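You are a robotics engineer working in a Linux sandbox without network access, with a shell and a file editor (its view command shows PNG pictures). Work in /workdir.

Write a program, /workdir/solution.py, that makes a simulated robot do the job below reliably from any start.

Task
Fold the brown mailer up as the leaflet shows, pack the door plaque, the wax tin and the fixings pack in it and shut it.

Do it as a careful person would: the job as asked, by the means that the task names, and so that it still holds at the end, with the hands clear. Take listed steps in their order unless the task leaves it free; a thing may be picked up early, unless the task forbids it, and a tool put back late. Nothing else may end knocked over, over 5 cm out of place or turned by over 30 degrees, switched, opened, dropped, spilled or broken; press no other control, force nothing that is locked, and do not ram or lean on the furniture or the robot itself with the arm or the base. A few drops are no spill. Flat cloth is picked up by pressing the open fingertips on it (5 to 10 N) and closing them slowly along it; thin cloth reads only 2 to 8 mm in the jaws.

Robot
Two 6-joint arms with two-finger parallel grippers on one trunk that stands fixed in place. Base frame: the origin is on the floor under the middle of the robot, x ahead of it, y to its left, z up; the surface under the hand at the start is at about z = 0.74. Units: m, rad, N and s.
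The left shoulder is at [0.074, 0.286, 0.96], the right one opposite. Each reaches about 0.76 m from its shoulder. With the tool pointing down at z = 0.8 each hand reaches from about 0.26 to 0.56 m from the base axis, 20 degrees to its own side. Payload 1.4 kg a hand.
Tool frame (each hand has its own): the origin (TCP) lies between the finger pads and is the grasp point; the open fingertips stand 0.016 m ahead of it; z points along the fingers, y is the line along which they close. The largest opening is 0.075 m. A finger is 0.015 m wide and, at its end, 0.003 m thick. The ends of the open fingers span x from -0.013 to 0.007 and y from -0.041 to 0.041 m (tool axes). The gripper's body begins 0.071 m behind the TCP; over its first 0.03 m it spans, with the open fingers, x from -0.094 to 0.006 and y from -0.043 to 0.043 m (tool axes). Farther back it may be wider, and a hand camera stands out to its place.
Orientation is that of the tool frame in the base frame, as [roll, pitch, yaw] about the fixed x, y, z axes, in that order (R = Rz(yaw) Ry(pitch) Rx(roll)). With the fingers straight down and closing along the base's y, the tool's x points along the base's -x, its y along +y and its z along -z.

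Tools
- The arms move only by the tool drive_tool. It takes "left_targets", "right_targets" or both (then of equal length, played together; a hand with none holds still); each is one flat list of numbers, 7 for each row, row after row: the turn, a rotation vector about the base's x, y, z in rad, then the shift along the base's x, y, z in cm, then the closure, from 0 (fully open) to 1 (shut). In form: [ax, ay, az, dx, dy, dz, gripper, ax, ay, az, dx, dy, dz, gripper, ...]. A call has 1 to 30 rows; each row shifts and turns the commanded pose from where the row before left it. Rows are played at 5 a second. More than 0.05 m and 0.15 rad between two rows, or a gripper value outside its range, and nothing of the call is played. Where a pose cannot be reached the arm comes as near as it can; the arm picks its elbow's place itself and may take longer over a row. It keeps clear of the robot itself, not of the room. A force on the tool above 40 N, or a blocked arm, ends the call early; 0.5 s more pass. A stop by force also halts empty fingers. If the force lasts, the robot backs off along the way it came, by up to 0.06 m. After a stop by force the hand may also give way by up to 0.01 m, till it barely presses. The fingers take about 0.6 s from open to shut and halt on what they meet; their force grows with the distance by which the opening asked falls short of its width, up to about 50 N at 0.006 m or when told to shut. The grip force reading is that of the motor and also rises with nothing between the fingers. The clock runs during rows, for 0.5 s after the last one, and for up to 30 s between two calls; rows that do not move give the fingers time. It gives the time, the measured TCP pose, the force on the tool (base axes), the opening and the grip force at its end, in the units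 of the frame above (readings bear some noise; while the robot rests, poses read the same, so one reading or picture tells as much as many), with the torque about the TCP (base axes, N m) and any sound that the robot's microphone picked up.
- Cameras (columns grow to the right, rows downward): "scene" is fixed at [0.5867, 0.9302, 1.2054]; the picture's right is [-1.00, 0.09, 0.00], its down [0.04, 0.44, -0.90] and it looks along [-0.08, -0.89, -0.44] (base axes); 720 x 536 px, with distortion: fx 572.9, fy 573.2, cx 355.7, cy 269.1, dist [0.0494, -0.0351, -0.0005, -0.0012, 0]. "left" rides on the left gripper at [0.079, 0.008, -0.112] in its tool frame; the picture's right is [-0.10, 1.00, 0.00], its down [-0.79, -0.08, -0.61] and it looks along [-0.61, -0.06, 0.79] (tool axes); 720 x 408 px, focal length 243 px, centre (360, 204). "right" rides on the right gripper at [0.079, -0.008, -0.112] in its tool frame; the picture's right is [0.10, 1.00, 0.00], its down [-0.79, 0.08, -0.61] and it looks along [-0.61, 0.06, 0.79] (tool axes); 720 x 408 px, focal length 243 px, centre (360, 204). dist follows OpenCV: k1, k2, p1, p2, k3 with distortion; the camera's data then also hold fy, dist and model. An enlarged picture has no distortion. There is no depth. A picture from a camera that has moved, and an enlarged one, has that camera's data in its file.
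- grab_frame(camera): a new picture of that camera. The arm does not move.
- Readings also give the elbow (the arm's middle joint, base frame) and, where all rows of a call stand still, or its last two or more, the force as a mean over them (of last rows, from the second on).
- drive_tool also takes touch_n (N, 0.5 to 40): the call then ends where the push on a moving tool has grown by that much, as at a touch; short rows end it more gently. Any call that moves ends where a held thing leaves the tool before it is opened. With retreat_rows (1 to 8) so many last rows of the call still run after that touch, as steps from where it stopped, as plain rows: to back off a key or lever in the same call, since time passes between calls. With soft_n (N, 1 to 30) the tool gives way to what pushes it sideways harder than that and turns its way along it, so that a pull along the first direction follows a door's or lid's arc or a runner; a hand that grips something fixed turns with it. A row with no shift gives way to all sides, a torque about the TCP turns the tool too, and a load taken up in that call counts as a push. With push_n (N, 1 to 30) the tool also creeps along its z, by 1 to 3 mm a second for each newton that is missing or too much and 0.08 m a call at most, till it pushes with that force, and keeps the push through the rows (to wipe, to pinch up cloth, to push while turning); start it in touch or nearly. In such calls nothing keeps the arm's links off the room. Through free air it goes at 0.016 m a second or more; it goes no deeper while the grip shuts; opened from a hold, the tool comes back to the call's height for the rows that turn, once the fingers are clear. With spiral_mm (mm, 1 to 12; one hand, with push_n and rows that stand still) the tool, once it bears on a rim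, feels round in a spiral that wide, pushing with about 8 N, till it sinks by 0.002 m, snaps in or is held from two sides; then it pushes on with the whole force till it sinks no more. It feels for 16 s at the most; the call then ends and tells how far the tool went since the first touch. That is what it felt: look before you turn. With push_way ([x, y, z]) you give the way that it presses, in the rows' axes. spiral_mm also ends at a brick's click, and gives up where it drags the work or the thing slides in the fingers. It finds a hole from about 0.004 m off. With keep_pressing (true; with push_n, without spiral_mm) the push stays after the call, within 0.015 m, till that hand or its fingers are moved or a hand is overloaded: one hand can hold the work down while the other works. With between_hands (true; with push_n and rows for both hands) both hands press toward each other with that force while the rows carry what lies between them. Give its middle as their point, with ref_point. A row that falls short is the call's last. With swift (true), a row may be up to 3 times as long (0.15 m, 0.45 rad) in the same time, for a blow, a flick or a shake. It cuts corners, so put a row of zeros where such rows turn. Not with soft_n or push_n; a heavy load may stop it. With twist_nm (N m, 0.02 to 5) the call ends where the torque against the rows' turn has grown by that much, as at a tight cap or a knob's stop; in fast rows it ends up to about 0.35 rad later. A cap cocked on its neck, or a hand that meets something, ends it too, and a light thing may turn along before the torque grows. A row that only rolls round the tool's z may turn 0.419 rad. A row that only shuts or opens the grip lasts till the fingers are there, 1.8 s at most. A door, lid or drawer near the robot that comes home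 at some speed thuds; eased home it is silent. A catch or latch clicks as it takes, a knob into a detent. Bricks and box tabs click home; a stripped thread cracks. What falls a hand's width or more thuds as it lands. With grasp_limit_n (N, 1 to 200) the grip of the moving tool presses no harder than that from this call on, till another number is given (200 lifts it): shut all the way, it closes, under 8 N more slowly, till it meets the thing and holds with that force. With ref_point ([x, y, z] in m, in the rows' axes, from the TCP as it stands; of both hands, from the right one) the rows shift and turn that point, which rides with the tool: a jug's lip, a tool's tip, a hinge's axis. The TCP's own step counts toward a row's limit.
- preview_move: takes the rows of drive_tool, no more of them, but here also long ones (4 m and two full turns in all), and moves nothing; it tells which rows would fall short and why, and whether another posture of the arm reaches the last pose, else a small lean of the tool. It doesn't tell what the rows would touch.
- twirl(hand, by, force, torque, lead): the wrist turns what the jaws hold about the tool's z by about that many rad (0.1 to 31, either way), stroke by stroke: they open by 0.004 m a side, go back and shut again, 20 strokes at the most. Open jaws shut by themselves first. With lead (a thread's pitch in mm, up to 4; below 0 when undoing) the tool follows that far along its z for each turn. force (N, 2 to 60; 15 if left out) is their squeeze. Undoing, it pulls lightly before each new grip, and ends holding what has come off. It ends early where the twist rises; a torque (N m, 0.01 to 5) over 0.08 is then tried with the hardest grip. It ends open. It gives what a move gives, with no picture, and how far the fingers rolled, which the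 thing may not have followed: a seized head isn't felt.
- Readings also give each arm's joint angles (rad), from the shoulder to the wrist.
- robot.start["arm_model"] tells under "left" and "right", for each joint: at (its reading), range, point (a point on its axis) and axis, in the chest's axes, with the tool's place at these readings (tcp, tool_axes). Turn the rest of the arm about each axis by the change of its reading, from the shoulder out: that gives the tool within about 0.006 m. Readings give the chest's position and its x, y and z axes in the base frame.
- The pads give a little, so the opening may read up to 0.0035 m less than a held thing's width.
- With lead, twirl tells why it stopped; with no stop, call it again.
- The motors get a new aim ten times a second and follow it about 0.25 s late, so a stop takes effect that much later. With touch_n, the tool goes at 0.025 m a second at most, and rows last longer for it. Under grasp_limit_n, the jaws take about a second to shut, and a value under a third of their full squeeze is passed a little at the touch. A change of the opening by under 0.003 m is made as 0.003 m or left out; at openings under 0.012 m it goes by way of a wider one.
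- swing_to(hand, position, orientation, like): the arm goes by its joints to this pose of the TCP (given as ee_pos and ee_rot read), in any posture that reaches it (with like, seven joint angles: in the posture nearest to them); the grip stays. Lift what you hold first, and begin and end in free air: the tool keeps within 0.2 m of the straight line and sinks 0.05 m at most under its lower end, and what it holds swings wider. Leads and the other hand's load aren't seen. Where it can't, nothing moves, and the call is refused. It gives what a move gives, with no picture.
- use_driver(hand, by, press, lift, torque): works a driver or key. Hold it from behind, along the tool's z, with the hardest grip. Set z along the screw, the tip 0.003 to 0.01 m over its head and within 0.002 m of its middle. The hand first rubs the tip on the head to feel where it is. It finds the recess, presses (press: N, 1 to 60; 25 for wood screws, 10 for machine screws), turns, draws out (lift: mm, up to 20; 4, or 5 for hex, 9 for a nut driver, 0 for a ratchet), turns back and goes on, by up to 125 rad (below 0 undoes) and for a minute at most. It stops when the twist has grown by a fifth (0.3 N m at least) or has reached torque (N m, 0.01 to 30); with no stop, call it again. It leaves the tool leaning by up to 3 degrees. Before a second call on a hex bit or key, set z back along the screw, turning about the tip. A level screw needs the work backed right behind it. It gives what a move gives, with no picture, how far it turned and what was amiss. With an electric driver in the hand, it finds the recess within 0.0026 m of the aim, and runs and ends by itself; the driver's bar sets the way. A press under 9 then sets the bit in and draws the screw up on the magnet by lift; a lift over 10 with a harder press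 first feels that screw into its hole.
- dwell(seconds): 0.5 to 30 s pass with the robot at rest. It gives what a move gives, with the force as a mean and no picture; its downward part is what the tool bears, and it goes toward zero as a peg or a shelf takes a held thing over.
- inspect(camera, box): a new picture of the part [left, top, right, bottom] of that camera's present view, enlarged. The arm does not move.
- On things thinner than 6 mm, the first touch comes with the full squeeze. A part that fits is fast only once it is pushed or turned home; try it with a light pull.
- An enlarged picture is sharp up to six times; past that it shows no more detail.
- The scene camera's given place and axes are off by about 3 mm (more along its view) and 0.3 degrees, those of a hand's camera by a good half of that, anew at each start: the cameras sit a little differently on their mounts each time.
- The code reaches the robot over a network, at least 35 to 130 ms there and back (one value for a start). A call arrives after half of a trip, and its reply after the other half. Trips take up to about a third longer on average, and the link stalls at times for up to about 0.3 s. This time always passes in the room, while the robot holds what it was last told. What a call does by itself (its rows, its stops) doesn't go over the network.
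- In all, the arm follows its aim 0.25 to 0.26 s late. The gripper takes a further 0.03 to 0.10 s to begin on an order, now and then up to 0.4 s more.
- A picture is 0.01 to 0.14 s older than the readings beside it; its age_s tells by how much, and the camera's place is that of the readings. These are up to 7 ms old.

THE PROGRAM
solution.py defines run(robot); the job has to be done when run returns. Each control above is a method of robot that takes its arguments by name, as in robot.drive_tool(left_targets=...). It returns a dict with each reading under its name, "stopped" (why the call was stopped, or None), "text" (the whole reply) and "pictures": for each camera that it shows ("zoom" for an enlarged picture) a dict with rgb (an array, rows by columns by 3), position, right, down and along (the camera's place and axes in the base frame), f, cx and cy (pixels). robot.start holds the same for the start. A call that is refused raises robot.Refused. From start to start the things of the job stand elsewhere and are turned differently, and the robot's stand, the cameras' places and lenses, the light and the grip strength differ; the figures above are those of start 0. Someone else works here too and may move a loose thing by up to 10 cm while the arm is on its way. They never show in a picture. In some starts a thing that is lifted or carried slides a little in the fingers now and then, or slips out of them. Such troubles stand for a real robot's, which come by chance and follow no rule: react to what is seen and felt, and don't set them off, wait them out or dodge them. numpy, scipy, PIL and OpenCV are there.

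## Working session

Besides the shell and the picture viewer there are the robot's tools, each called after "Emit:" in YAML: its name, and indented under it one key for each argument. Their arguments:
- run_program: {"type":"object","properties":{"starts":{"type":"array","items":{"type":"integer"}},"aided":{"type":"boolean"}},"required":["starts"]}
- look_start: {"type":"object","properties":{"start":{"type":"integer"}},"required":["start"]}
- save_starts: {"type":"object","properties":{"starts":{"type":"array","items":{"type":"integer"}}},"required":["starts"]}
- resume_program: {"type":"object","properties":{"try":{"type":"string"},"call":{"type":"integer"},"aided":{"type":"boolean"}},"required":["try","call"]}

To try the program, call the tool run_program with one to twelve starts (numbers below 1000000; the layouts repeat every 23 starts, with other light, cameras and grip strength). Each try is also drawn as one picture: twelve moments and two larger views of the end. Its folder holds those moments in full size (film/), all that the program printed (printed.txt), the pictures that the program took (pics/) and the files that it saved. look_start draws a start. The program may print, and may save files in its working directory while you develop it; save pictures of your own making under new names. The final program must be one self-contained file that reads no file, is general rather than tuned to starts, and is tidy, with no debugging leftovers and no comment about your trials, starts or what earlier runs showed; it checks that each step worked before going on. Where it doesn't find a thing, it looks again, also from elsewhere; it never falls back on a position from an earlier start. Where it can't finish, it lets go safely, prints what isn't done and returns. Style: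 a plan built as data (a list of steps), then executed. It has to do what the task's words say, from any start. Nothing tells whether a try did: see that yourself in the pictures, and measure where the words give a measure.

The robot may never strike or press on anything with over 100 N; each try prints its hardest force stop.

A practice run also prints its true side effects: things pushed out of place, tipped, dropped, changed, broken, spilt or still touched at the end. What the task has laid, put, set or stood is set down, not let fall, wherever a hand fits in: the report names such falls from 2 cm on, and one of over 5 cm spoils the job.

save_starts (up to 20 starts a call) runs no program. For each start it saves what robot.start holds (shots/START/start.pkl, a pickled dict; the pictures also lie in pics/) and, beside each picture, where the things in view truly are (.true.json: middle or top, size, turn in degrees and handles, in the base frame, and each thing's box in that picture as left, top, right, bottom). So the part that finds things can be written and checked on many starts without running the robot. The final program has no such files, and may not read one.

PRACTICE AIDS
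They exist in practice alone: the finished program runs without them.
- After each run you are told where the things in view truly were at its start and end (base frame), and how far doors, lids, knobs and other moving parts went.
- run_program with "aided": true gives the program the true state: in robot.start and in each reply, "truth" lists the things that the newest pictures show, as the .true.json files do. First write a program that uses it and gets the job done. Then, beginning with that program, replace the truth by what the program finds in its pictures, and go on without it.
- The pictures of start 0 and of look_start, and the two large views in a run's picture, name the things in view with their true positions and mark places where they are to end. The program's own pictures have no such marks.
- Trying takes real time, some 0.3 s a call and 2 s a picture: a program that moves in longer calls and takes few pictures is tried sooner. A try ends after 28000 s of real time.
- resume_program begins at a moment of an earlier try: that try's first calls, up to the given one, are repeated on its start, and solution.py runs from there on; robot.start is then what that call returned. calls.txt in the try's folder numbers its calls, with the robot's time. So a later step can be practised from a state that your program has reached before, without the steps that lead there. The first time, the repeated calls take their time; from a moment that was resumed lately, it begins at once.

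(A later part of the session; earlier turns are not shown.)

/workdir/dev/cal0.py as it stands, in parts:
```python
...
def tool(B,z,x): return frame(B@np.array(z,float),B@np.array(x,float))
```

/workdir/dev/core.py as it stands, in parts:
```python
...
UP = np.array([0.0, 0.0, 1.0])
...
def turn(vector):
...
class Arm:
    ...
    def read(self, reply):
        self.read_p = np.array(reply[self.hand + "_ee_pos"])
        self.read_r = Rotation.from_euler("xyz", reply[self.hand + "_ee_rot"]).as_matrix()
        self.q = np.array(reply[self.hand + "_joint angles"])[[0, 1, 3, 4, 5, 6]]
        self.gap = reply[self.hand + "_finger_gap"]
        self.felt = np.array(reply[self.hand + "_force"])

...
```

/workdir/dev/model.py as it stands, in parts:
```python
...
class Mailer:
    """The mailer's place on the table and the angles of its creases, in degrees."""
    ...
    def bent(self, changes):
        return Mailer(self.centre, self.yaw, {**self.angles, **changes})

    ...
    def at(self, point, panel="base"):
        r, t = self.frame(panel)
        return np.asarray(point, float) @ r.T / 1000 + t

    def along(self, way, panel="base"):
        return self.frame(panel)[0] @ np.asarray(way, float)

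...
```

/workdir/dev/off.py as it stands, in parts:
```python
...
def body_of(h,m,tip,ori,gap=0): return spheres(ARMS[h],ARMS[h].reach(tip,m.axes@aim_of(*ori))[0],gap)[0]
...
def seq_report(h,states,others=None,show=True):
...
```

```bash
cd /workdir && cat dev/steps.py dev/dbg.py dev/aid.py dev/x.py
```

```text
OPEN = 0.075
HOME = {"left": np.array([0.30, 0.50, 0.97]), "right": np.array([0.32, -0.24, 0.97])}


def grip_for(gap):
    return float(np.clip(1 - gap / OPEN, 0, 1))


class Job:
    def __init__(self, robot):
        self.body = Body(robot)
        self.mailer = None

    def home(self, *hands):
        goals = {}
        for hand in hands:
            out = unit((HOME[hand] - self.body.arms[hand].points[0]) * [1, 1, 0])
            goals[hand] = (HOME[hand], frame(0.2 * out - UP, -out), 1)
        self.body.fly(floor=0.86, **goals)

    def press(self, hand, point, axes, force=14, grip=1, floor=0.0, above=0.018):
        """Pin the card to the table."""
        body, tip = self.body, self.mailer.at([*point, HALF_CARD])
        body.fly(floor=floor, **{hand: (tip + UP * above, axes, grip)})
        body.settle(hand, within=0.002)
        body.move(**{hand: [Way(tip + UP * 0.001, step=0.007), Way(force=-UP * force / 3), Way(force=-UP * force)]})

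    def let_go(self, hand, way=(0, 0, 0.04)):
        arm = self.body.arms[hand]
        self.body.move(**{hand: [Way(force=np.zeros(3)), Way(arm.pose(arm.aim)[0] + way)]})

    def easy(self, hand, tip):
        """Tool axes that the arm takes at this place without strain: upright near by, leaning farther out."""
        out = (tip - self.body.arms[hand].points[0]) * [1, 1, 0]
        slant = np.interp(np.linalg.norm(out), [0.40, 0.48, 0.58, 0.66], [0, 0.25, 0.6, 0.95])
        return frame(unit(out) * np.sin(slant) - UP * np.cos(slant), -out - UP * 0.1)

    def drag(self, hand, point, places, force=12):
        """Press a fingertip on the card and draw it through these places."""
        tip = self.mailer.at([*point, HALF_CARD])
        self.press(hand, point, self.easy(hand, tip), force=force, floor=0.78)
        ways = []
        for place in places:
            place = np.r_[place[:2], tip[2]]
            pull = (unit(place - tip) * 0.42 - UP) * force
            ways += [Way(force=pull)] * (not ways) + [Way(place, self.easy(hand, place), force=pull)]
            tip = place
        self.body.move(**{hand: ways + [Way(force=-UP * force)]})
        self.note("dragged", hand)
        self.let_go(hand)

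    def shift(self, x, y):
        """Slide the mailer without turning it."""
        self.drag("left", (0, 20), [self.mailer.at([0, 20, 0]) + np.r_[[x, y] - self.mailer.centre[:2], 0]], force=14)

    def swivel(self, yaw):
        """Turn the flat blank by drawing its left wing round the point on which its weight lets it pivot."""
        point, pivot = (-128, 215), self.mailer.at([70, -20, 0])
        arm = self.mailer.at([*point, 0]) - pivot
        by = yaw - self.mailer.yaw
        self.drag("left", point, [pivot + turn(UP * np.radians(a)) @ arm
                                  for a in np.linspace(0, by, int(abs(by) / 6) + 2)[1:]], force=8)

    def prise(self, panel, edge, tilt, heading, wait=2):
        """Bend a flat panel up with one finger on its crease and the other against its free edge."""
        body, m = self.body, self.mailer
        _, way, crease, _ = PANELS[panel]
        way = np.array([*way, 0.0])
        width = np.r_[edge, 0] @ way - crease
        opening = min(75, width + 5)
        pivot = m.at([*edge, HALF_CARD]) - m.along(way) * (opening - 2.5) / 1000

        def stance(angle, down, lift, gap, **more):
            fold = turn(cross(m.along(way), UP) * np.radians(angle))
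            out, normal = fold @ m.along(way), fold @ UP
            tip = pivot + out * (gap / 2 + 1) / 1000
            inner, outer = -UP * down - lift * normal, lift * normal
            moment = cross(pivot - tip, inner) + cross(pivot + out * gap / 1000 - tip, outer)
            return Way(tip, fold @ m.tool(heading, 90, 0), force=np.r_[inner + outer, moment], **more)

        first = stance(-2.3, 0, 0, opening, step=0.004)
        body.fly(floor=0.79, left=(first.tip + UP * 0.012, first.axes, grip_for(opening / 1000)))
        body.settle("left")
        body.move(left=[first, stance(-2.3, 6, -1, opening), stance(-2.3, 16, -1, opening)])
        self.note("down", "left")
        gap = width - 1
        body.move(left=[stance(-2.3, 16, 0, gap, grip=grip_for((width - 13) / 1000)), Way(), Way(), Way()],
                  options={"grasp_limit_n": 10})
        self.note("pinch", "left")
        lift = 0.33 / width * 1000 * (0.7 if "inner" in panel else 1)
        body.move(left=[stance(a, 16, min(a / 12, 1) * lift, gap, step=0.004)
                        for a in np.linspace(0, tilt, int(tilt / 9) + 2)[1:]] + [Way()] * int(5 * wait))
        self.note("tilted", "left")
        rest = 0.58 * tilt
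        back = stance(rest, 10, 0, gap, step=0.005)
        body.move(left=[back, Way(grip=grip_for(opening / 1000), force=np.zeros(3)), Way(),
                        Way(back.tip + m.along(way) * 0.004 + UP * 0.05)], options={"grasp_limit_n": 200})
        self.mailer = m.bent({panel: rest})
        self.note("free", "left")

    def arc(self, hinge, panel, point, angles, axes, moment, step=0.012):
        """Waypoints that keep the fingertips on a point of a panel while a crease folds through these angles."""
        parent, way, crease, _ = PANELS[hinge]
        ways = []
        for k, angle in enumerate(angles):
            m = self.mailer.bent({hinge: angle})
            tip = m.at(point, panel)
            swing = cross(m.along([way[1], -way[0], 0], parent), tip - m.at([way[0] * crease, way[1] * crease, 0], parent))
            ways.append(Way(tip, axes(angle) if callable(axes) else axes, force=swing * moment / (swing @ swing), step=step))
            ways[-1].fold = {hinge: angle}
        return ways
import pickle, time, os
LOG=open('log.txt','w')
def log(*a):
    print(*[np.round(x,1) if isinstance(x,np.ndarray) else x for x in a],file=LOG,flush=True)
np.set_printoptions(suppress=True,linewidth=200)
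def Rz(a): return turn(UP*a)
class Spy:
    """wraps the robot: counts calls, keeps the truth"""
    def __init__(s,robot):
        s.r=robot; s.start=robot.start; s.Refused=robot.Refused; s.T={}; s.n=0; s.note(robot.start); s.k=0; s.fresh=set()
    def note(s,r):
        s.fresh=set()
        for t in r.get('truth',[]): s.T[t['name'].replace('brown mailer ','')]=t; s.fresh.add(t['name'].replace('brown mailer ',''))
    def __getattr__(s,name):
        def f(**kw):
            r=getattr(s.r,name)(**kw); s.n+=1; s.note(r)
            if name in('drive_tool','swing_to','preview_move'):
                txt=' '.join(l for l in r['text'].split('\n') if not l.startswith(('left_','right_','chest','clock')) and 'joints allow' not in l)
                if txt: log(f'   !#{s.n}',txt,[k for k in r if not k.startswith(('left_','right_','chest','clock','text','truth','pictures','stopped')) and 'allow' not in k],r['stopped'])
            return r
        return f
    def box(s):
        m=s.T['brown mailer']; a=np.radians(m['yaw'])
        for p,q in(('right outer wall','left outer wall'),):
            if p in s.fresh and q in s.fresh:
                d=np.array(s.T[p]['pivot'])-s.T[q]['pivot']; a=np.arctan2(d[1],d[0])
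        return np.array(m['centre'][:2]+[TABLE]),Rz(a)
    def ang(s):
        return ' '.join(f"{''.join(w[0] for w in n.split()) if n!='lid' else n}{'' if n in s.fresh else '?'}={t['now']:.0f}" for n,t in s.T.items() if 'now' in t and abs(t['now'])>0.7)
def state(b,tag,*hands):
    s=b.robot; c,B=s.box(); m=s.T['brown mailer']
    txt=' '.join(l for l in b.reply['text'].split('\n') if not l.startswith(('left_','right_','chest','clock')) and 'joints allow' not in l)
    out=[f"#{s.n} t{b.reply['clock']} {tag}"]
    for h in hands:
        a=b.arms[h]; out+=[h[0],B.T@(a.pose()[0]-c)*1000,'e',B.T@(a.pose()[0]-a.pose(a.aim)[0])*1000,'F',np.round(B.T@a.felt).astype(int)]+(['gap',round(a.gap*1000,1)] if a.gap>.001 else [])
    log(*out,'|',s.ang(),'|',m['centre'],m['yaw'],f"tilt{m['tilt']}" if m['tilt'] else '',f'MISS {b.worst*1000:.0f}' if getattr(b,'worst',0)>.002 else ''); b.worst=0
def zoom(b,name,P=None,size=0.42):
    s=b.robot; c=b.scene; P=s.box()[0]+[0,0,.04] if P is None else P
    d=np.array(P)-c['position']; z=d@c['along']; x=d@c['right']/z*c['f']+c['cx']; y=d@c['down']/z*c['f']+c['cy']; w=size/z*c['f']/2
    r=s.inspect(camera='scene',box=[int(max(0,x-w)),int(max(0,y-w*.75)),int(min(720,x+w)),int(min(536,y+w*.75))]); p=r['pictures']['zoom']
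    s.k+=1; im=p['rgb'][:,:,::-1].copy(); cv2.putText(im,f'{s.n} {name}',(5,25),0,.8,(0,0,255),2); cv2.imwrite(f'z{s.k:02d}.jpg',im)
def snap(b,hand,name=''):
    s=b.robot; p=s.grab_frame(camera=hand)['pictures'][hand]
    s.k+=1; im=p['rgb'][:,:,::-1].copy(); cv2.putText(im,f'{s.n} {name}',(5,25),0,.8,(0,0,255),2); cv2.imwrite(f'z{s.k:02d}.jpg',im); return p
def freeze(o):
    if type(o).__module__=='<run_path>': return ('@',type(o).__name__,{k:freeze(v) for k,v in o.__dict__.items() if k!='robot'})
    if type(o) is dict: return {k:freeze(v) for k,v in o.items()}
    if type(o) is list: return [freeze(v) for v in o]
    return o
def thaw(o):
    if type(o) is tuple and len(o)==3 and type(o[0]) is str and o[0]=='@':
        c=globals()[o[1]]; x=c.__new__(c); x.__dict__.update({k:thaw(v) for k,v in o[2].items()}); return x
    if type(o) is dict: return {k:thaw(v) for k,v in o.items()}
    if type(o) is list: return [thaw(v) for v in o]
    return o
def save(b):
    s=b.robot; pickle.dump((freeze(b),s.T,s.n),open(f'state{s.n}.pkl','wb')); log('SAVED',s.n)
def load(robot,path):
    d,T,n=pickle.load(open('/workdir/runs/'+path,'rb'))
    b=thaw(d); b.robot=Spy(robot); b.robot.T={**T,**b.robot.T}; b.robot.n=n
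    for a in b.arms.values():
        a.force=np.r_[a.force,0,0,0][:6]
        if not hasattr(a,'drift'): a.drift=a.lean.copy(); a.haste=2
    return b
SHORT={'front wall':'front','back wall':'back','lid':'lid'}
def pname(n):
    for p in PANELS:
        if p!='base' and all(w in n.split() for w in p.split()) and len(n.split())<=len(p.split())+1 and (p not in('front','back','lid') or n in SHORT): return p
def truth(j):
    s=j.body.robot; t=s.T['brown mailer']; ang=dict(j.mailer.angles) if j.mailer else dict.fromkeys(PANELS,0.)
    for n in s.fresh:
        if 'now' in s.T[n]:
            p=pname(n)
            if p: ang[p]=s.T[n]['now']
            else: log('unknown',n)
    yaw=t['yaw']
    if {'right outer wall','left outer wall'}<=s.fresh:
        d=np.array(s.T['right outer wall']['pivot'])-s.T['left outer wall']['pivot']; yaw=np.degrees(np.arctan2(d[1],d[0]))
    return Mailer(t['centre'],yaw,ang)
def _look(j,*a,**k): j.mailer=truth(j)
def abbr(p): return ''.join(w[0] for w in p.split()).upper() if ' ' in p else p
def _note(j,tag,*hands):
    b=j.body; s=b.robot; m=truth(j); B=m.axes; out=[f"#{s.n} t{b.reply['clock']:.0f} {tag}"]; fr={pname(n) for n in s.fresh}
    for h in hands:
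        a=b.arms[h]; p=a.pose()[0]; I=lambda v:str(np.round(v).astype(int).tolist()).replace(' ','')
        out+=[h[0].upper()+I(B.T@(p-m.centre)*1000),'e'+I(B.T@(p-a.pose(a.aim)[0])*1000),'F'+I(B.T@a.felt)]+([f'gap{a.gap*1000:.1f}'] if a.gap>.001 else [])
    t=s.T['brown mailer']
    log(*out,'|',' '.join(f"{abbr(p)}={v:.0f}" for p,v in m.angles.items() if abs(v)>.7 and p in fr),f"| {m.centre[0]*1000:.0f},{m.centre[1]*1000:.0f},{m.yaw:.1f}",f"tilt{t['tilt']}" if t['tilt'] else '',f'MISS {b.worst*1000:.0f}' if getattr(b,'worst',0)>.002 else ''); b.worst=0
Job.look=_look; Job.note=_note
def begin(robot):
    j=Job(Spy(robot)); j.body.scene={k:v for k,v in robot.start['pictures']['scene'].items() if k!='rgb'}; j.body.reply=robot.start; j.look(); return j
def shot(j,name,P=(0,0,50),size=.42): zoom(j.body,name,truth(j).at(P),size)
def keep(j):
    s=j.body.robot; j.body.reply={k:v for k,v in j.body.reply.items() if k!='pictures'}; pickle.dump((freeze(j),s.T,s.n),open(f'state{s.n}.pkl','wb')); log('SAVED',s.n)
def resume(robot,path):
    d,T,n=pickle.load(open('/workdir/runs/'+path,'rb')); j=thaw(d); s=j.body.robot=Spy(robot); s.T={**T,**s.T}; s.n=n; return j
def cal(j,h): m=j.mailer; calibrate(j.body,h,m.centre-UP*.0015,m.axes)
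def run(robot):
    j=resume(robot,'032_start8/state31.pkl'); b=j.body; b.worst=0; L=b.arms['left']; s=1
    for name,z,x,g,F,step,mu in(('vert',(0,0,-1),(-1,0,0),1,14,.012,.6),('slow',(0,0,-1),(-1,0,0),1,14,.004,.6),('fast',(0,0,-1),(-1,0,0),1,14,.03,.6),('light',(0,0,-1),(-1,0,0),1,6,.012,.6),('hard',(0,0,-1),(-1,0,0),1,24,.012,.6),
            ('open',(0,0,-1),(-1,0,0),.6,14,.012,.6),('tilty',(.35,0,-1),(-1,0,0),1,14,.012,.6),('tiltx',(0,-.35,-1),(-1,0,0),1,14,.012,.6),('tiltx',(0,-.35,-1),(-1,0,0),1,14,.012,.6),('opentilt',(.35,0,-1),(-1,0,0),.6,14,.012,.6),('roll',(0,0,-1),(0,-1,0),1,14,.012,.6)):
        j.look(); m=j.mailer; R=frame(z,x)
        j.press('left',(0,0),R,force=F,grip=g,floor=.75,above=.01); t=L.pose(L.aim)[0]; p0=L.pose()[0]; c0=truth(j).centre
        b.move(left=[Way(force=[0,s*F*mu*.7,-F]),Way(t+[0,s*.08,0],force=[0,s*F*mu,-F],step=step)])
        log(name,s,'finger',(L.pose()[0]-p0)*1000,'card',(truth(j).centre-c0)*1000,'F',L.felt,'z',round((L.pose()[0][2]-.743)*1000,1))
        j.let_go('left',(0,0,.015)); s=-s
```

```bash
cd /workdir && cat dev/off.py dev/vis1.py dev/cal0.py dev/geom.py o1.py; ls start0/pics; ls shots/8 shots/8/pics
```

```text
# offline clearance tools
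exec(open('/workdir/dev/geom.py').read()); exec(open('/workdir/dev/model.py').read())
def sd_poly(P,poly):
    a=np.array(poly,float); b=np.roll(a,-1,0); e=b-a; w=P[:,None]-a
    t=np.clip((w*e).sum(2)/(e*e).sum(1),0,1); d=np.linalg.norm(w-t[...,None]*e,axis=2).min(1)
    ins=(((a[:,1]>P[:,None,1])!=(b[:,1]>P[:,None,1]))&(P[:,None,0]<a[:,0]+e[:,0]*w[...,1]/np.where(e[:,1]==0,1e-9,e[:,1]))).sum(1)%2==1
    return np.where(ins,-d,d)
def panel_d(S,m,p):
    r,t=m.frame(p); L=(S[:,:3]-t)@r*1000; d=np.maximum(sd_poly(L[:,:2],PANELS[p][3]),0)
    return np.hypot(d,np.maximum(abs(L[:,2])-1.5,0))-S[:,3]*1000
def clear(h,q,gap,m,touch=(),low=9):
    S,nf=spheres(ARMS[h],q,gap); tip,R=ARMS[h].pose(q)[:2]; hh=-((S[:,:3]-tip)@R[:,2])*1000; hh[nf:]=999
    out={}
    for p in PANELS:
        d=panel_d(S,m,p); out[p]=(d+np.clip(45-hh,0,45)*.28).min() if p in touch else d.min()
    out['table']=((S[:,2]-S[:,3]-TABLE)*1000)[hh>20].min()
    out['BODY']=sd_box(S,[-.3,-.5,.806],[.161,.5,.863])[:-9].min()*1000
    return S,out
def margin(h,q): a=ARMS[h]; return np.minimum(q-a.low,a.high-q)
def pose_report(m,tag,**hands):
    "hands: h=(tip,R,gap,touch)"
    SS=[];txt=[tag.ljust(14)]
    for h,(tip,R,gap,touch) in hands.items():
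        q,miss=ARMS[h].reach(tip,R); S,o=clear(h,q,gap,m,touch); SS.append(S)
        mg=margin(h,q); w=sorted(o.items(),key=lambda x:x[1])
        txt.append(f"{h[0].upper()}:"+(f" MISS{miss*1000:.0f}" if miss>.0015 else '')+f" q{np.round(q,1).tolist()}".replace(', ',',')+(f" lim{mg.argmin()}:{mg.min():.2f}" if mg.min()<.2 else '')+' '+' '.join(f"{k.replace(' ','_')}={v:.0f}" for k,v in w if v<(25 if k=='BODY' else 12) and not(k in touch and v>2)))
    if len(SS)==2: txt.append(f"arms={dist_ss(*SS).min()*1000:.0f}")
    print(' | '.join(txt))
def lean(az,el):
    "direction the fingers point: azimuth from +u toward +v, and degrees below the horizontal"
    az,el=np.radians([az,el]); return np.array([np.cos(az)*np.cos(el),np.sin(az)*np.cos(el),-np.sin(el)])
def aim_of(az,el,roll):
    "box-frame tool axes; roll 0 = camera side down (toward the way the hand leans from)"
    z=lean(az,el); x=lean(az,el+90); return turn(z*np.radians(roll))@frame(z,x)
def score(h,states,ori,others=None,verbose=False):
    sc=[];q=None
    for i,(m,tip,gap,touch) in enumerate(states):
        R=m.axes@aim_of(*(ori(i) if callable(ori) else ori))
        q,miss=ARMS[h].reach(tip,R) if q is None else ARMS[h].solve(tip,R,q)
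        if miss>.02: return -100-miss*1000
        S,o=clear(h,q,gap,m,touch); o['BODY']-=12; o['table']+=8
        o['joint']=margin(h,q).min()*60+3-miss*4000; o['elbow']=(q[2]-.35)*60
        if others is not None and others[i] is not None: o['arm']=dist_ss(S,others[i]).min()*1000-18
        sc+=list(o.values())
        if verbose: print('   ',i,np.round(q,1),{k:round(v) for k,v in sorted(o.items(),key=lambda x:x[1])[:4] if v<20})
    sc=np.array(sc); return -4*np.log(np.exp(-np.clip(sc,-150,99)/4).sum()+np.exp(-25/4))
def body_of(h,m,tip,ori,gap=0): return spheres(ARMS[h],ARMS[h].reach(tip,m.axes@aim_of(*ori))[0],gap)[0]
def search(h,states,others=None,az=(-180,180),el=(10,90),roll=(-180,180),n=150,keep=2,seed=0):
    rg=np.random.default_rng(seed); lo,hi=np.array([az,el,roll],float).T
    C=sorted([(score(h,states,o,others),tuple(o)) for o in rg.uniform(lo,hi,(n,3))],reverse=True)[:keep]
    out=[]
    for s,o in C:
        o=np.array(o)
        for sg in np.geomspace(18,4,45):
            o2=np.clip(o+rg.normal(0,sg,3)*[1,.6,1.3],lo,hi); s2=score(h,states,o2,others)
            if s2>s: s,o=s2,o2
        out.append((round(s,1),np.round(o).astype(int).tolist()))
    out.sort(reverse=True); print(h,out); score(h,states,out[0][1],others,True); return out[0][1]
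def seq_report(h,states,others=None,show=True):
    "states: (mailer,tip,R,gap,touch) followed continuously"
    q=None; worst=(99,)
    for i,(m,tip,R,gap,touch) in enumerate(states):
        q,miss=ARMS[h].reach(tip,R) if q is None else ARMS[h].solve(tip,R,q,60)
        S,o=clear(h,q,gap,m,touch); o['BODY']-=12; mg=margin(h,q); o[f'joint{mg.argmin()}']=mg.min()*60+3-miss*4000; o['elbow']=(q[2]-.35)*60
        if others is not None: o['arm']=dist_ss(S,others).min()*1000-18
        w=sorted(o.items(),key=lambda x:x[1]); worst=min(worst,(round(w[0][1]),w[0][0],i))
        if show: print('   ',i,np.round(q,1),{k:round(v) for k,v in w[:4] if v<20})
    return worst
def grasp_R(m,panel,inward,lam,flip=1):
    "tool in the panel's plane, pointing along inward turned by lam about w"
    z=turn(UP*np.radians(lam))@np.array([*inward,0.]); return m.frame(panel)[0]@frame(z,flip*np.cross(z,UP))
HALF=[(0,-128.5),(6,-130.3),(10,-134.5),(11,-139.5),(104.9,-139.5),(104.9,-137.5),(142,-135),(167.5,-122),(167.5,-74),(163,-69.5),(163,-68),(181.3,-68),(181.3,-64),(259.5,-61),(259.5,-47),(263,-45),(263,-26),(259.5,-24),(259.5,24),(263,26),(263,45),(259.5,47),(259.5,61),(181.3,64),(181.3,68),(163,68),(163,69.5),(167.5,74),(167.5,122),(142,135),(104.9,137.5),(104.9,140),(97,141),(110,144),(120,149),(131,158),(140,168),(151,181),(161.5,197),(161.5,240),(97,263),(97,269),(92.5,269),(92.5,316),(90,326),(83,333),(73,336),(0,336)]
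OUTLINE=np.array(HALF+[(-u,v) for u,v in HALF[-2:0:-1]])/1000
def samples(poly,step=.005):
    P=[];N=[]
    for a,b in zip(poly,np.roll(poly,-1,0)):
        L=np.linalg.norm(b-a)
        if L<.007: continue
        n=max(1,int((L-.004)/step)); d=(b-a)/L
        for k in range(n): P.append(a+d*(.002+(L-.004)*(k+.5)/n));N.append([d[1],-d[0]])
    return np.array(P),np.array(N)
def warm(rgb):
    f=cv2.GaussianBlur(rgb.astype('f4'),(0,0),.7); return (f[...,0]-f[...,2])/(f.sum(-1)+30),f.mean(-1)
def look(im,xy): return cv2.remap(im,xy[...,0].astype('f4'),xy[...,1].astype('f4'),cv2.INTER_LINEAR,borderMode=cv2.BORDER_CONSTANT,borderValue=np.nan)
P2,N2=samples(OUTLINE)
def project(P,c,C,pic):
    d=(P-c)@C; z=np.maximum(d[...,2],1e-3); x=d[...,0]/z;y=d[...,1]/z
    return np.stack([x*pic['f']+pic['cx']-.5,y*pic['f']+pic['cy']-.5],-1),d[...,2]
def calibrate(b,h,c0,B):
    arm=b.arms[h]; obs=[]
    N=np.c_[N2,0*N2[:,0]]@B.T;P0=np.c_[P2,0*N2[:,0]]@B.T+c0
    def res(e):
        r=[e/arm.PRIOR]
        for q,sag,c,C,Wt in obs:
            c1,C1=arm.camera(q,e,sag); r.append(Wt@np.r_[c1-c,turn_of(C1@C.T)])
        return np.concatenate(r)
    sg=1 if h=='left' else -1
    for u,v,z,pitch,side,roll in[(40,0,170,0,0,0),(60,0,110,.1,.2,-1.2),(80,60,100,.5,-.3,-.8),(0,60,90,.6,.3,.3),(60,-30,100,.3,-.2,1.3),(150,-20,80,0,.3,.5),(30,-40,70,.1,-.3,0)]:
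        t=c0+B@[-sg*u/1000,v/1000,z/1000]; rad=unit((t-arm.points[0])*[1,1,0])
        R=turn(np.cross(rad,UP)*pitch)@turn(rad*side)@Rz(roll)@frame(-UP,-rad)
        b.play({h:(lambda f:f+f[-1:]*2)(b.flight(h,t,R,1))})
        pic=b.robot.grab_frame(camera=h)['pictures'][h]; w,gray=warm(pic['rgb']); q=arm.q; sag=FLEX*arm.weight(q)
        c_,C_=arm.camera(q); x=np.zeros(6); pose=lambda x:(c_+x[:3],turn(x[3:])@C_)
        for rad in((50,40,30,20,12,6,3,3) if len(obs)<2 else (25,18,12,6,3,3)):
            c,C=pose(x);P=P0.copy();P[:,2]+=np.where(((c-P)*N).sum(1)>0,.0005,.003)
            a,z=project(P,c,C,pic);t=project(P+np.cross(N,UP)*.001,c,C,pic)[0]-a;t/=np.linalg.norm(t,axis=1)[:,None]+1e-9;n=t[:,::-1]*[1,-1]
            n*=np.sign(((project(P+N*.001,c,C,pic)[0]-a)*n).sum(1))[:,None]
            s=np.arange(-rad-2,rad+2.1,.5);xy=np.clip(a[:,None]+n[:,None]*s[:,None],-9,2000);v=look(w,xy);g=look(gray,xy)
            d=np.nan_to_num(v[:,:-8]-v[:,8:])*(np.nan_to_num(g[:,8:])>62);k=d.argmax(1);ok=(d.max(1)>.07)&(z>.03)
            d2=np.nan_to_num(v[:,2:-6]-v[:,6:-2]);k=np.where(abs(np.arange(d.shape[1])-k[:,None])<=3,d2,-1).argmax(1)
            tg=(a+n*s[4:-4][k][:,None])[ok]
            fit=least_squares(lambda x:np.r_[((project(P[ok],*pose(x),pic)[0]-tg)*n[ok]).sum(1),x/([.02]*3+[.1]*3)],x,loss='cauchy',f_scale=rad/4,x_scale=.01,max_nfev=15); x=fit.x
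        c,C=pose(x); tip,_,pts,ax=arm.pose(q); J=np.vstack([cross(ax,c-pts).T,ax.T])
        cov=np.linalg.inv(fit.jac.T@fit.jac)*4+J@J.T*.002**2+np.diag([.0004]*3+[.001]*3)**2
        obs.append((q,sag,c,C,np.linalg.cholesky(np.linalg.inv(cov)).T))
        before=arm.pose()[0]
        arm.error=least_squares(res,arm.error,loss='soft_l1',f_scale=2,x_scale=arm.PRIOR,max_nfev=15).x
        0 and log(h,ok.sum(),(abs(fit.fun[:-6])<1.5).sum(),'change',(arm.pose()[0]-before)*1000)
    log(h,np.round(arm.error*1000))
def park(b,h):
    sg=1 if h=='left' else -1
    b.fly(**{h:(np.array([.33,sg*.36,.93]),frame([.2,0,-1],[-1,0,0]),1)},floor=.9)
def tool(B,z,x): return frame(B@np.array(z,float),B@np.array(x,float))
# offline kinematic / clearance model
import pickle,sys,re,numpy as np,cv2
exec(open('/workdir/dev/core.py').read())
np.set_printoptions(suppress=True,linewidth=200,precision=2)
_S=pickle.load(open('/workdir/shots/5/start.pkl','rb'))
ARMS={h:Arm(h,_S) for h in HANDS}
def Rz(a): return turn(UP*a)
def seg(a,b,r,n): return [(*(np.array(a)+(np.array(b)-np.array(a))*t),r) for t in np.linspace(0,1,n)]
def hand_spheres(gap):
    "x,y,z(tool frame about the tip),r in mm"
    S=[]
    for s in(-1,1):
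        for h,xm in((1.2,-3.5),(6,-9),(13,-16),(22,-25),(33,-36),(44,-46),(54,-58),(64,-80),(73,-88)):
            th=np.interp(h,[0,25,67],[2.2,7,20]); r=min(th/2,8)
            for x in np.linspace(8.5-r,xm+2+r,max(3,int((6-xm)/max(2.2*r,5))+1)):
                S.append((x,s*(gap/2+th-r),-h,r))
                if h>60: S.append((x,s*(gap/2+r),-h,r))
    nf=len(S)
    for x in np.linspace(-82,-2,6):
        for y in np.linspace(-31,31,5): S.append((x,y,-92,12))
    S+=seg((-42,0,-120),(-42,0,-195),29,5)+[(-80,0,-114,14)]+seg((-10,0,-139),(75,0,-139),6,9)+[(90,0,-139,17)]
    return np.array(S)/1000,nf
_H={}
def spheres(arm,q,gap=0):
    g=int(round(gap/5)*5)
    if g not in _H: _H[g]=hand_spheres(g)
    H,nf=_H[g]; tip,R,P,A=arm.pose(q)
    S=[np.c_[H[:,:3]@R.T+tip,H[:,3]]]
    w=tip+R@[-.042,0,-.183]; j4=w+np.cross(A[4],A[3])*np.sign(np.cross(A[4],A[3])@(P[3]-w))*.07
    el=P[2]; up=np.cross(A[3],unit(j4-el)); up*=np.sign(up[2])
    S.append(np.array(seg(w+A[4]*.045,w+A[4]*.066,.033,2)+seg(w+A[4]*.04,j4,.03,3)+seg(j4-A[3]*.012,j4+A[3]*.012,.033,2)+seg(j4,el+up*.04,.032,8)+seg(el,P[1],.04,7)))
    return np.vstack(S),nf
def dist_ss(A,B): return (np.linalg.norm(A[:,None,:3]-B[None,:,:3],axis=2)-A[:,None,3]-B[None,:,3])
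def sd_box(S,lo,hi):
    d=np.maximum(np.array(lo)-S[:,:3],S[:,:3]-hi); return np.linalg.norm(np.maximum(d,0),axis=1)+np.minimum(d.max(1),0)-S[:,3]
exec(open('dev/off.py').read())
m=Mailer((.39,.20),-18)
hold=(92,34,-90); hp=m.at([30,-62,1.5]); H=body_of('right',m,hp,hold)
A=(20,35,50,70,90,110,125,142)
for pt in([-72,305,-6],):
 for K in ([(-10,12,-90),(-35,25,-90),(-65,52,-50)],[(-10,12,-90),(-25,25,-100),(-60,55,-70)],[(0,12,-90),(-30,20,-90),(-70,50,-70)]):
  print(K); seq_report('left',[(k,k.at(pt,'tuck'),k.tool(*[np.interp(a,[20,85,135],c) for c in zip(*K)]),0,('tuck',)) for a in A for k in[m.bent({'back':a,'lid':5})]],H)
000_left.json
000_left.png
000_right.json
000_right.png
000_scene.json
000_scene.png
shots/8:
pics
start.pkl

shots/8/pics:
000_left.json
000_left.png
000_left.true.json
000_right.json
000_right.png
000_right.true.json
000_scene.json
000_scene.png
000_scene.true.json
```

View /workdir/start0/pics/000_scene.png

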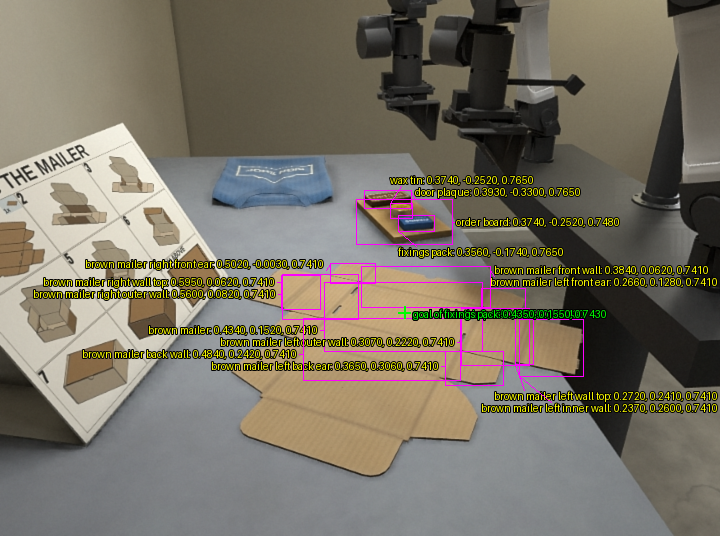

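```bash
cd /workdir && cat dev/e4.py dev/e5.py dev/e6.py | cut -c1-260; cat runs/032_start8/log.txt | cut -c1-200 | head -30
```

```text
def run(robot):
    b=Body(Spy(robot)); b.scene={k:v for k,v in robot.start['pictures']['scene'].items() if k!='rgb'}
    c,B=b.robot.box(); W=lambda *p: c+B@np.array(p)/1000
    park(b,'right'); calibrate(b,'left',c,B); park(b,'left'); calibrate(b,'right',c,B); save(b)
    Rr=tool(B,[-.4,.3,-1],[.5,-1,0])
    b.fly(right=(W(30,0,20),Rr,1),floor=.8); b.settle('right'); state(b,'above','right')
    b.move(right=[Way(W(30,0,2),step=.006),Way(),Way(force=[0,0,-5]),Way(force=[0,0,-10])]); state(b,'hold','right')
    Rl=tool(B,[.3,0,-1],[0,-1,0])
    b.fly(left=(W(-280,0,20),Rl,1),floor=.8); b.settle('left'); state(b,'above','left'); save(b)
    b.move(left=[Way(W(-280,0,0),step=.006),Way(force=[0,0,-2])]); state(b,'down','left')
    b.move(left=[Way(W(-262,0,0),force=B@[0,0,-1],step=.004),Way(force=B@[3,0,-1])]); state(b,'in','left'); zoom(b,'in',W(-240,0,20),.25)
    b.move(left=[Way(W(-261,0,10),force=B@[3,0,0],step=.003)]); zoom(b,'up',W(-240,0,20),.25); state(b,'up','left')
    b.move(left=[Way(W(-258,0,25),force=B@[3,0,0],step=.003)]); zoom(b,'up',W(-240,0,20),.25); state(b,'up','left')
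    b.move(left=[Way(W(-240,0,25),force=B@[0,0,0],step=.003)]); zoom(b,'in',W(-240,0,20),.25); state(b,'in','left')
def run(robot):
    b=load(robot,'011_start5/state39.pkl')
    for a in b.arms.values(): a.drift=a.lean.copy(); a.haste=2
    c,B=b.robot.box(); W=lambda *p: c+B@np.array(p)/1000
    L=b.arms['left']
    for name,z,x,g,off,u in[('closed0',[0,0,-1],[-1,0,0],1,3,-70),('closed8',[0,.14,-1],[-1,0,0],1,3,-80),('closed20',[0,.36,-1],[-1,0,0],1,3,-70),('heel0',[0,0,-1],[0,-1,0],1,8,-70),('heel20',[0,.36,-1],[0,-1,0],1,8,-70),('pad',[0,.14,-1],[-1,0,0],.4,22.5,-70
        log('---',name)
        Rl=tool(B,z,x); z0=0 if g==1 else 3
        v0=-139.5-off if g==1 else -139.5+off
        b.fly(left=(W(u,v0-4,12+z0),Rl,g),floor=.77); b.settle('left')
        b.move(left=[Way(W(u,v0-4,z0),step=.003),Way(force=[0,0,-.5])]); state(b,'down','left')
        L.haste=.15
        b.move(left=[Way(W(u,v0,z0),force=B@[0,1.5,0]),Way(force=B@[0,3,0]),Way(W(u,v0,z0+1.5),step=.0002)]); state(b,'in','left')
        b.move(left=[Way(W(u,v0,z0+5),step=.0004)]); state(b,'up5','left')
        L.haste=2
        b.move(left=[Way(W(u,v0+1.5,z0+15),step=.002)]); state(b,'up15','left')
        b.move(left=[Way(W(u,v0,z0+6),force=[0,0,0],step=.004),Way(W(u,v0-15,z0+8))]); state(b,'back','left')
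def run(robot):
    b=load(robot,'025_start5/state65.pkl')
    c,B=b.robot.box(); W=lambda *p: c+B@np.array(p)/1000
    L,R=b.arms['left'],b.arms['right']
    u=40; H=-66.4; Rr=tool(B,[-.35,.4,-.85],[1,0,0])
    def P(a,r=45): a=np.radians(a); return W(u,H-r*np.cos(a)-4*np.sin(a),r*np.sin(a)-4*np.cos(a)+2)
    def F(a,t=5): a=np.radians(a); return B@[0,t*np.sin(a)*.7,t*np.cos(a)]
    def back(top): b.move(right=[Way(P(a),force=[0,0,0],step=.02) for a in np.linspace(top,62,4)]); state(b,'free','right')
    b.move(right=[Way(P(a,60),force=[0,0,0],step=.01) for a in np.linspace(130,50,5)]+[Way(P(50),Rr)]); state(b,'free','right')
    for top,wait,f in((131,3,5),(131,8,5),(131,20,5),(131,40,5),(131,90,5)):
        t=time.time()
        b.move(right=[Way(P(a),Rr,force=F(a,5 if a<top else f),step=.015) for a in np.linspace(65,top,6)]); state(b,f'to{top} f{f} wait{wait}','right')
        while wait>0: b.take(b.robot.dwell(seconds=min(wait,30))); wait-=30; state(b,'held','right')
        back(top); log(time.time()-t)
left [  4.  -6.   9. -24.  23.  30.  -1.  -0.  -0.   7. -10.  -3.   0.  -0.   2.  -1.  -3.   0.]
right [ -5.  -4.  -7.  41. -12.  15.   9.  -1.  -4.  -8.  -3.  -3.  -2.   0.   1.   1.   1.  -0.]
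SAVED 31
#31 t58 start |  | 376,112,-58.9  
#36 t69 dragged L[-29,37,1] e[3,4,-1] F[2,1,13] |  | 359,236,-61.3  
#41 t81 dragged L[-140,202,2] e[5,3,1] F[2,1,7] |  | 291,215,-37.0  
#47 t92 dragged L[16,32,0] e[-13,-6,-2] F[-1,-2,16] |  | 372,211,-34.6  
SAVED 48
#53 t101 down L[-52,306,0] e[-1,2,0] F[1,2,20] gap71.6 |  | 372,211,-34.0  
#54 t103 pinch L[-50,304,1] e[1,3,1] F[1,2,14] gap68.9 |  | 372,211,-34.0  
#57 t117 tilted L[-52,294,18] e[0,-2,-3] F[1,0,11] gap53.9 | tuck=6 | 372,210,-34.0  
#58 t120 free L[-50,302,60] e[1,-2,-3] F[0,-1,-1] gap72.1 | tuck=6 | 371,210,-34.0  
SAVED 59
```

```bash
cd /workdir && grep -l "pad" runs/*/log.txt | head; for f in $(grep -l -e "--- pad" runs/*/log.txt); do echo $f; grep -A6 -e "--- pad" $f | cut -c1-170; done | head -40; grep -o "('pad.*" dev/e5.py; cat dev/e7.py | cut -c1-240
```

```text
runs/018_start5/log.txt
runs/018_start5/log.txt
--- pad
#55 t91.9 down r [  69.5 -113.4    2.4] e [ 0.9  0.1 -0.6] F [-2 -1  4] gap 74.8 |  | [0.449, 0.097, 0.741] -66.0  
#56 t93.1 in r [ 69.7 -99.8   4.8] e [ 1.8 10.9  1.9] F [ 1 -6  0] gap 75.0 |  | [0.45, 0.097, 0.741] -65.0  
#57 t94.2 up6 r [ 70.1 -98.2   7.3] e [ 2.7 12.8 -1.7] F [ 0 -5 -2] gap 75.0 | fw=1 | [0.45, 0.097, 0.741] -65.0  
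#58 t95.4 up12 r [ 69.9 -98.5  11.3] e [ 3.6 12.8 -3.7] F [ 1 -6 -2] gap 75.0 | fw=4 | [0.451, 0.097, 0.741] -65.0  
#60 t96.7 back r [  69.  -119.4   11.9] e [ 3.8  1.3 -3.1] F [ 0  1 -1] gap 74.8 | fw=1 | [0.451, 0.097, 0.741] -65.0  
--- closed8
--
--- pad4
#75 t112.9 down r [  64.  -117.     2.6] e [-1.4 -0.3 -0.4] F [-1  0  5] gap 74.9 | fw=1 | [0.451, 0.097, 0.741] -65.0  
#76 t114.1 in r [  62.8 -101.     4.3] e [-2.8 11.7  1.4] F [ 0 -4  1] gap 75.0 | fw=1 | [0.451, 0.097, 0.741] -65.0  
#77 t115.3 up6 r [ 63.1 -99.2   7.3] e [-2.6 13.5 -1.7] F [ 0 -2 -3] gap 75.0 | fw=2 | [0.451, 0.097, 0.741] -65.0  
#78 t116.5 up12 r [  62.8 -100.4   10.6] e [-2.5 12.2 -4.4] F [ 0 -2 -2] gap 75.0 | fw=4 | [0.452, 0.097, 0.741] -65.0  
#80 t117.6 back r [  65.7 -123.2   10.9] e [ 1.  -1.6 -4.1] F [-1  1 -1] gap 75.0 | fw=1 | [0.452, 0.097, 0.741] -65.0  
('pad',[0,.14,-1],[-1,0,0],.4,22.5,-70),('closed0',[0,0,-1],[-1,0,0],1,3,-90)]:
def run(robot):
    b=load(robot,'011_start5/state30.pkl')
    for a in b.arms.values(): a.drift=a.lean.copy(); a.haste=2
    park(b,'right'); L=b.arms['left']; cam=np.array(b.scene['position']); out=[]
    P=np.array([.40,.33,.90]); d=unit((cam-P-[0,0,.08])); side=unit(np.cross(d,UP)); down=-unit(np.cross(side,d))
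    if down[2]>0: down=-down
    for name,x,g in[('side',side if side[0]<0 else -side,1),('side',side if side[0]<0 else -side,0),('back',-d,0),('back',-d,1)]:
        b.fly(left=(P,frame(down,x),g)); b.move(left=[Way(),Way(),Way()]); state(b,name,'left')
        for Q,size in((P-down*.12,.42),(P-down*.04,.16)):
            c=b.scene; e=Q-c['position']; z=e@c['along']; xx=e@c['right']/z*c['f']+c['cx']; y=e@c['down']/z*c['f']+c['cy']; w=size/z*c['f']/2
            p=b.robot.inspect(camera='scene',box=[int(max(0,xx-w)),int(max(0,y-w*.75)),int(min(720,xx+w)),int(min(536,y+w*.75))])['pictures']['zoom']
            out.append((name,g,p,L.pose()))
    pickle.dump(out,open('grip.pkl','wb'))
```

```bash
cd /workdir && cat > o1.py <<'E'
exec(open('dev/off.py').read())
for c,yaw in(((.39,.20),-18),((.40,.19),-25)):
 m=Mailer(c,yaw)
 hold=(92,34,-90); hp=m.at([30,-62,1.5]); H=body_of('right',m,hp,hold)
 A=(0,15,30,45,60,75,90,110,125,142)
 for u in(-40,-20):
  for dips,tilts in(([90,90,60,60,75],[6,6,0,-10,-10]),([90,80,55,55,65],[6,6,0,0,0])):
    st=[]
    for a in A:
        k=m.bent({'back':a,'lid':5*(a>0)}); d=np.interp(a,[45,90],[0,30]); dip=np.interp(a,[15,35,65,100,142],dips); tilt=np.interp(a,[15,35,65,100,142],tilts)
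        p=k.at([u,337,0],'tuck')-UP*d/1000 if a<90 else k.at([u,306,-2.5],'tuck')
        R=turn(m.along([1,0,0])*np.radians(-tilt))@m.tool(0,dip,0); y=R[:,1]*np.sign(R[:,1]@m.along([0,1,0]))
        st.append((k,p-y*.0385,R,75,('tuck',)))
    print(c,yaw,u,dips); seq_report('left',st,H)
E
python3 o1.py | cut -c1-150
```

```text
(0.39, 0.2) -18 -40 [90, 90, 60, 60, 75]
    0 [-0.4  1.   1.2  1.   1.5 -0.8] {'lid': 7, 'tuck': 12, 'table': 20}
    1 [-0.4  0.9  1.1  1.2  1.5 -0.7] {'tuck': 13}
    2 [-0.4  0.7  1.1  1.4  1.5 -0.7] {'joint3': 13, 'tuck': 13}
    3 [-0.3  0.4  1.4  1.3  1.4 -0.6] {'tuck': 12}
    4 [-0.2  0.   1.8  1.   1.3 -0.5] {'tuck': 8}
    5 [ 0.  -0.2  2.   0.8  1.5 -0.3] {'tuck': 4}
    6 [ 0.3 -0.2  2.   0.8  1.7 -0.1] {'tuck': 2}
    7 [ 0.6 -0.1  2.   0.8  1.9  0.2] {'tuck': 10}
    8 [0.8 0.1 1.9 0.9 1.9 0.4] {'tuck': 11}
    9 [0.9 0.3 1.8 0.9 1.9 0.5] {'arm': -8, 'tuck': 12}
(0.39, 0.2) -18 -40 [90, 80, 55, 55, 65]
    0 [-0.4  1.   1.2  1.   1.5 -0.8] {'lid': 7, 'tuck': 12, 'table': 20}
    1 [-0.4  0.9  1.1  1.2  1.5 -0.7] {'tuck': 13}
    2 [-0.4  0.6  1.3  1.2  1.4 -0.7] {'tuck': 12}
    3 [-0.4  0.3  1.5  1.1  1.3 -0.6] {'tuck': 11}
    4 [-0.3 -0.   1.9  0.8  1.3 -0.5] {'tuck': 7}
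    5 [-0.  -0.2  2.   0.8  1.4 -0.3] {'tuck': 4}
    6 [ 0.2 -0.3  2.1  0.7  1.5 -0.1] {'tuck': 4}
    7 [ 0.6 -0.2  2.1  0.7  1.7  0.2] {'tuck': 11}
    8 [ 0.7 -0.1  2.1  0.7  1.8  0.4] {'tuck': 11}
    9 [0.9 0.1 2.1 0.6 1.8 0.5] {'arm': 0, 'tuck': 11}
(0.39, 0.2) -18 -20 [90, 90, 60, 60, 75]
    0 [-0.4  1.1  1.   1.1  1.5 -0.7] {'lid': 7, 'tuck': 12, 'table': 20}
    1 [-0.4  0.9  1.   1.3  1.5 -0.7] {'tuck': 13, 'joint3': 18}
    2 [-0.3  0.8  0.9  1.4  1.5 -0.7] {'joint3': 9, 'tuck': 13}
    3 [-0.3  0.5  1.3  1.3  1.4 -0.6] {'tuck': 12, 'joint3': 18}
    4 [-0.2  0.1  1.7  1.   1.4 -0.5] {'tuck': 8}
    5 [ 0.  -0.1  1.9  0.8  1.5 -0.3] {'tuck': 4}
    6 [ 0.3 -0.2  2.   0.8  1.7 -0.1] {'tuck': 2}
    7 [ 0.6 -0.   1.9  0.8  1.9  0.2] {'tuck': 10}
    8 [0.8 0.2 1.8 0.9 1.9 0.4] {'tuck': 11}
    9 [0.9 0.4 1.7 0.9 1.9 0.5] {'arm': -20, 'tuck': 12}
(0.39, 0.2) -18 -20 [90, 80, 55, 55, 65]
    0 [-0.4  1.1  1.   1.1  1.5 -0.7] {'lid': 7, 'tuck': 12, 'table': 20}
    1 [-0.4  0.9  1.   1.3  1.5 -0.7] {'tuck': 13, 'joint3': 18}
    2 [-0.4  0.7  1.2  1.3  1.4 -0.7] {'tuck': 12, 'joint3': 20}
    3 [-0.3  0.4  1.5  1.1  1.3 -0.6] {'tuck': 11}
    4 [-0.2  0.   1.8  0.8  1.3 -0.5] {'tuck': 7}
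    5 [-0.  -0.2  2.   0.7  1.4 -0.3] {'tuck': 4}
    6 [ 0.2 -0.2  2.   0.7  1.5 -0.1] {'tuck': 4}
    7 [ 0.5 -0.2  2.   0.7  1.7  0.2] {'tuck': 11}
    8 [ 0.7 -0.   2.   0.7  1.8  0.3] {'tuck': 11}
    9 [0.8 0.2 2.  0.6 1.8 0.5] {'arm': -12, 'tuck': 11}
(0.4, 0.19) -25 -40 [90, 90, 60, 60, 75]
    0 [-0.4  1.2  0.8  1.2  1.5 -0.8] {'lid': 7, 'tuck': 12, 'table': 20}
    1 [-0.3  1.1  0.7  1.4  1.5 -0.8] {'joint3': 11, 'tuck': 13}
    2 [-0.3  0.9  0.8  1.5  1.5 -0.7] {'joint3': 0, 'tuck': 13}
    3 [-0.2  0.6  1.2  1.3  1.4 -0.7] {'tuck': 12, 'joint3': 15}
    4 [-0.2  0.1  1.6  1.   1.3 -0.6] {'tuck': 8}
    5 [ 0.  -0.1  1.9  0.8  1.4 -0.4] {'tuck': 4}
    6 [ 0.3 -0.2  2.   0.8  1.6 -0.2] {'tuck': 2}
    7 [ 0.6 -0.1  2.   0.8  1.8  0.1] {'tuck': 10}
    8 [0.8 0.1 1.9 0.8 1.9 0.3] {'tuck': 11}
    9 [0.9 0.3 1.9 0.8 1.8 0.4] {'arm': -8, 'tuck': 12}
(0.4, 0.19) -25 -40 [90, 80, 55, 55, 65]
    0 [-0.4  1.2  0.8  1.2  1.5 -0.8] {'lid': 7, 'tuck': 12, 'table': 20}
    1 [-0.3  1.1  0.7  1.4  1.5 -0.8] {'joint3': 11, 'tuck': 13}
    2 [-0.3  0.8  1.   1.3  1.4 -0.8] {'tuck': 12, 'joint3': 15}
    3 [-0.3  0.4  1.4  1.2  1.3 -0.7] {'tuck': 11}
    4 [-0.2  0.1  1.7  0.9  1.2 -0.6] {'tuck': 7}
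    5 [-0.  -0.1  1.9  0.8  1.3 -0.4] {'tuck': 4}
    6 [ 0.2 -0.2  2.   0.7  1.4 -0.2] {'tuck': 4}
    7 [ 0.5 -0.2  2.1  0.7  1.6  0.1] {'tuck': 11}
    8 [ 0.7 -0.1  2.1  0.6  1.7  0.2] {'tuck': 11}
    9 [0.9 0.1 2.1 0.5 1.7 0.4] {'arm': 0, 'tuck': 11}
(0.4, 0.19) -25 -20 [90, 90, 60, 60, 75]
    0 [-0.3  1.3  0.6  1.3  1.5 -0.8] {'lid': 7, 'tuck': 12, 'elbow': 13, 'joint3': 16}
    1 [-0.3  1.2  0.5  1.5  1.5 -0.7] {'joint3': 1, 'elbow': 10, 'tuck': 13}
    2 [-0.3  1.   0.5  1.5  1.5 -0.7] {'joint3': -16, 'elbow': 11}
    3 [-0.2  0.6  1.   1.4  1.4 -0.6] {'tuck': 12, 'joint3': 13}
    4 [-0.1  0.2  1.6  1.   1.3 -0.5] {'tuck': 7}
    5 [ 0.  -0.   1.8  0.8  1.4 -0.4] {'tuck': 4}
    6 [ 0.3 -0.1  1.9  0.8  1.6 -0.2] {'tuck': 2}
    7 [ 0.6 -0.   1.9  0.8  1.8  0.1] {'tuck': 10}
    8 [0.8 0.1 1.8 0.8 1.8 0.3] {'tuck': 12}
    9 [0.9 0.3 1.8 0.8 1.8 0.4] {'arm': -20, 'tuck': 12}
(0.4, 0.19) -25 -20 [90, 80, 55, 55, 65]
    0 [-0.3  1.3  0.6  1.3  1.5 -0.8] {'lid': 7, 'tuck': 12, 'elbow': 13, 'joint3': 16}
    1 [-0.3  1.2  0.5  1.5  1.5 -0.7] {'joint3': 1, 'elbow': 10, 'tuck': 13}
    2 [-0.3  0.9  0.9  1.4  1.4 -0.7] {'joint3': 12, 'tuck': 12}
    3 [-0.3  0.5  1.3  1.2  1.3 -0.7] {'tuck': 11}
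    4 [-0.2  0.1  1.7  0.9  1.3 -0.5] {'tuck': 7}
    5 [-0.  -0.1  1.9  0.8  1.3 -0.4] {'tuck': 4}
    6 [ 0.2 -0.2  2.   0.7  1.4 -0.2] {'tuck': 4}
    7 [ 0.5 -0.1  2.   0.7  1.6  0.1] {'tuck': 11}
    8 [ 0.7 -0.   2.   0.6  1.7  0.2] {'tuck': 11}
    9 [0.8 0.1 2.  0.5 1.7 0.4] {'arm': -12, 'tuck': 11}
```

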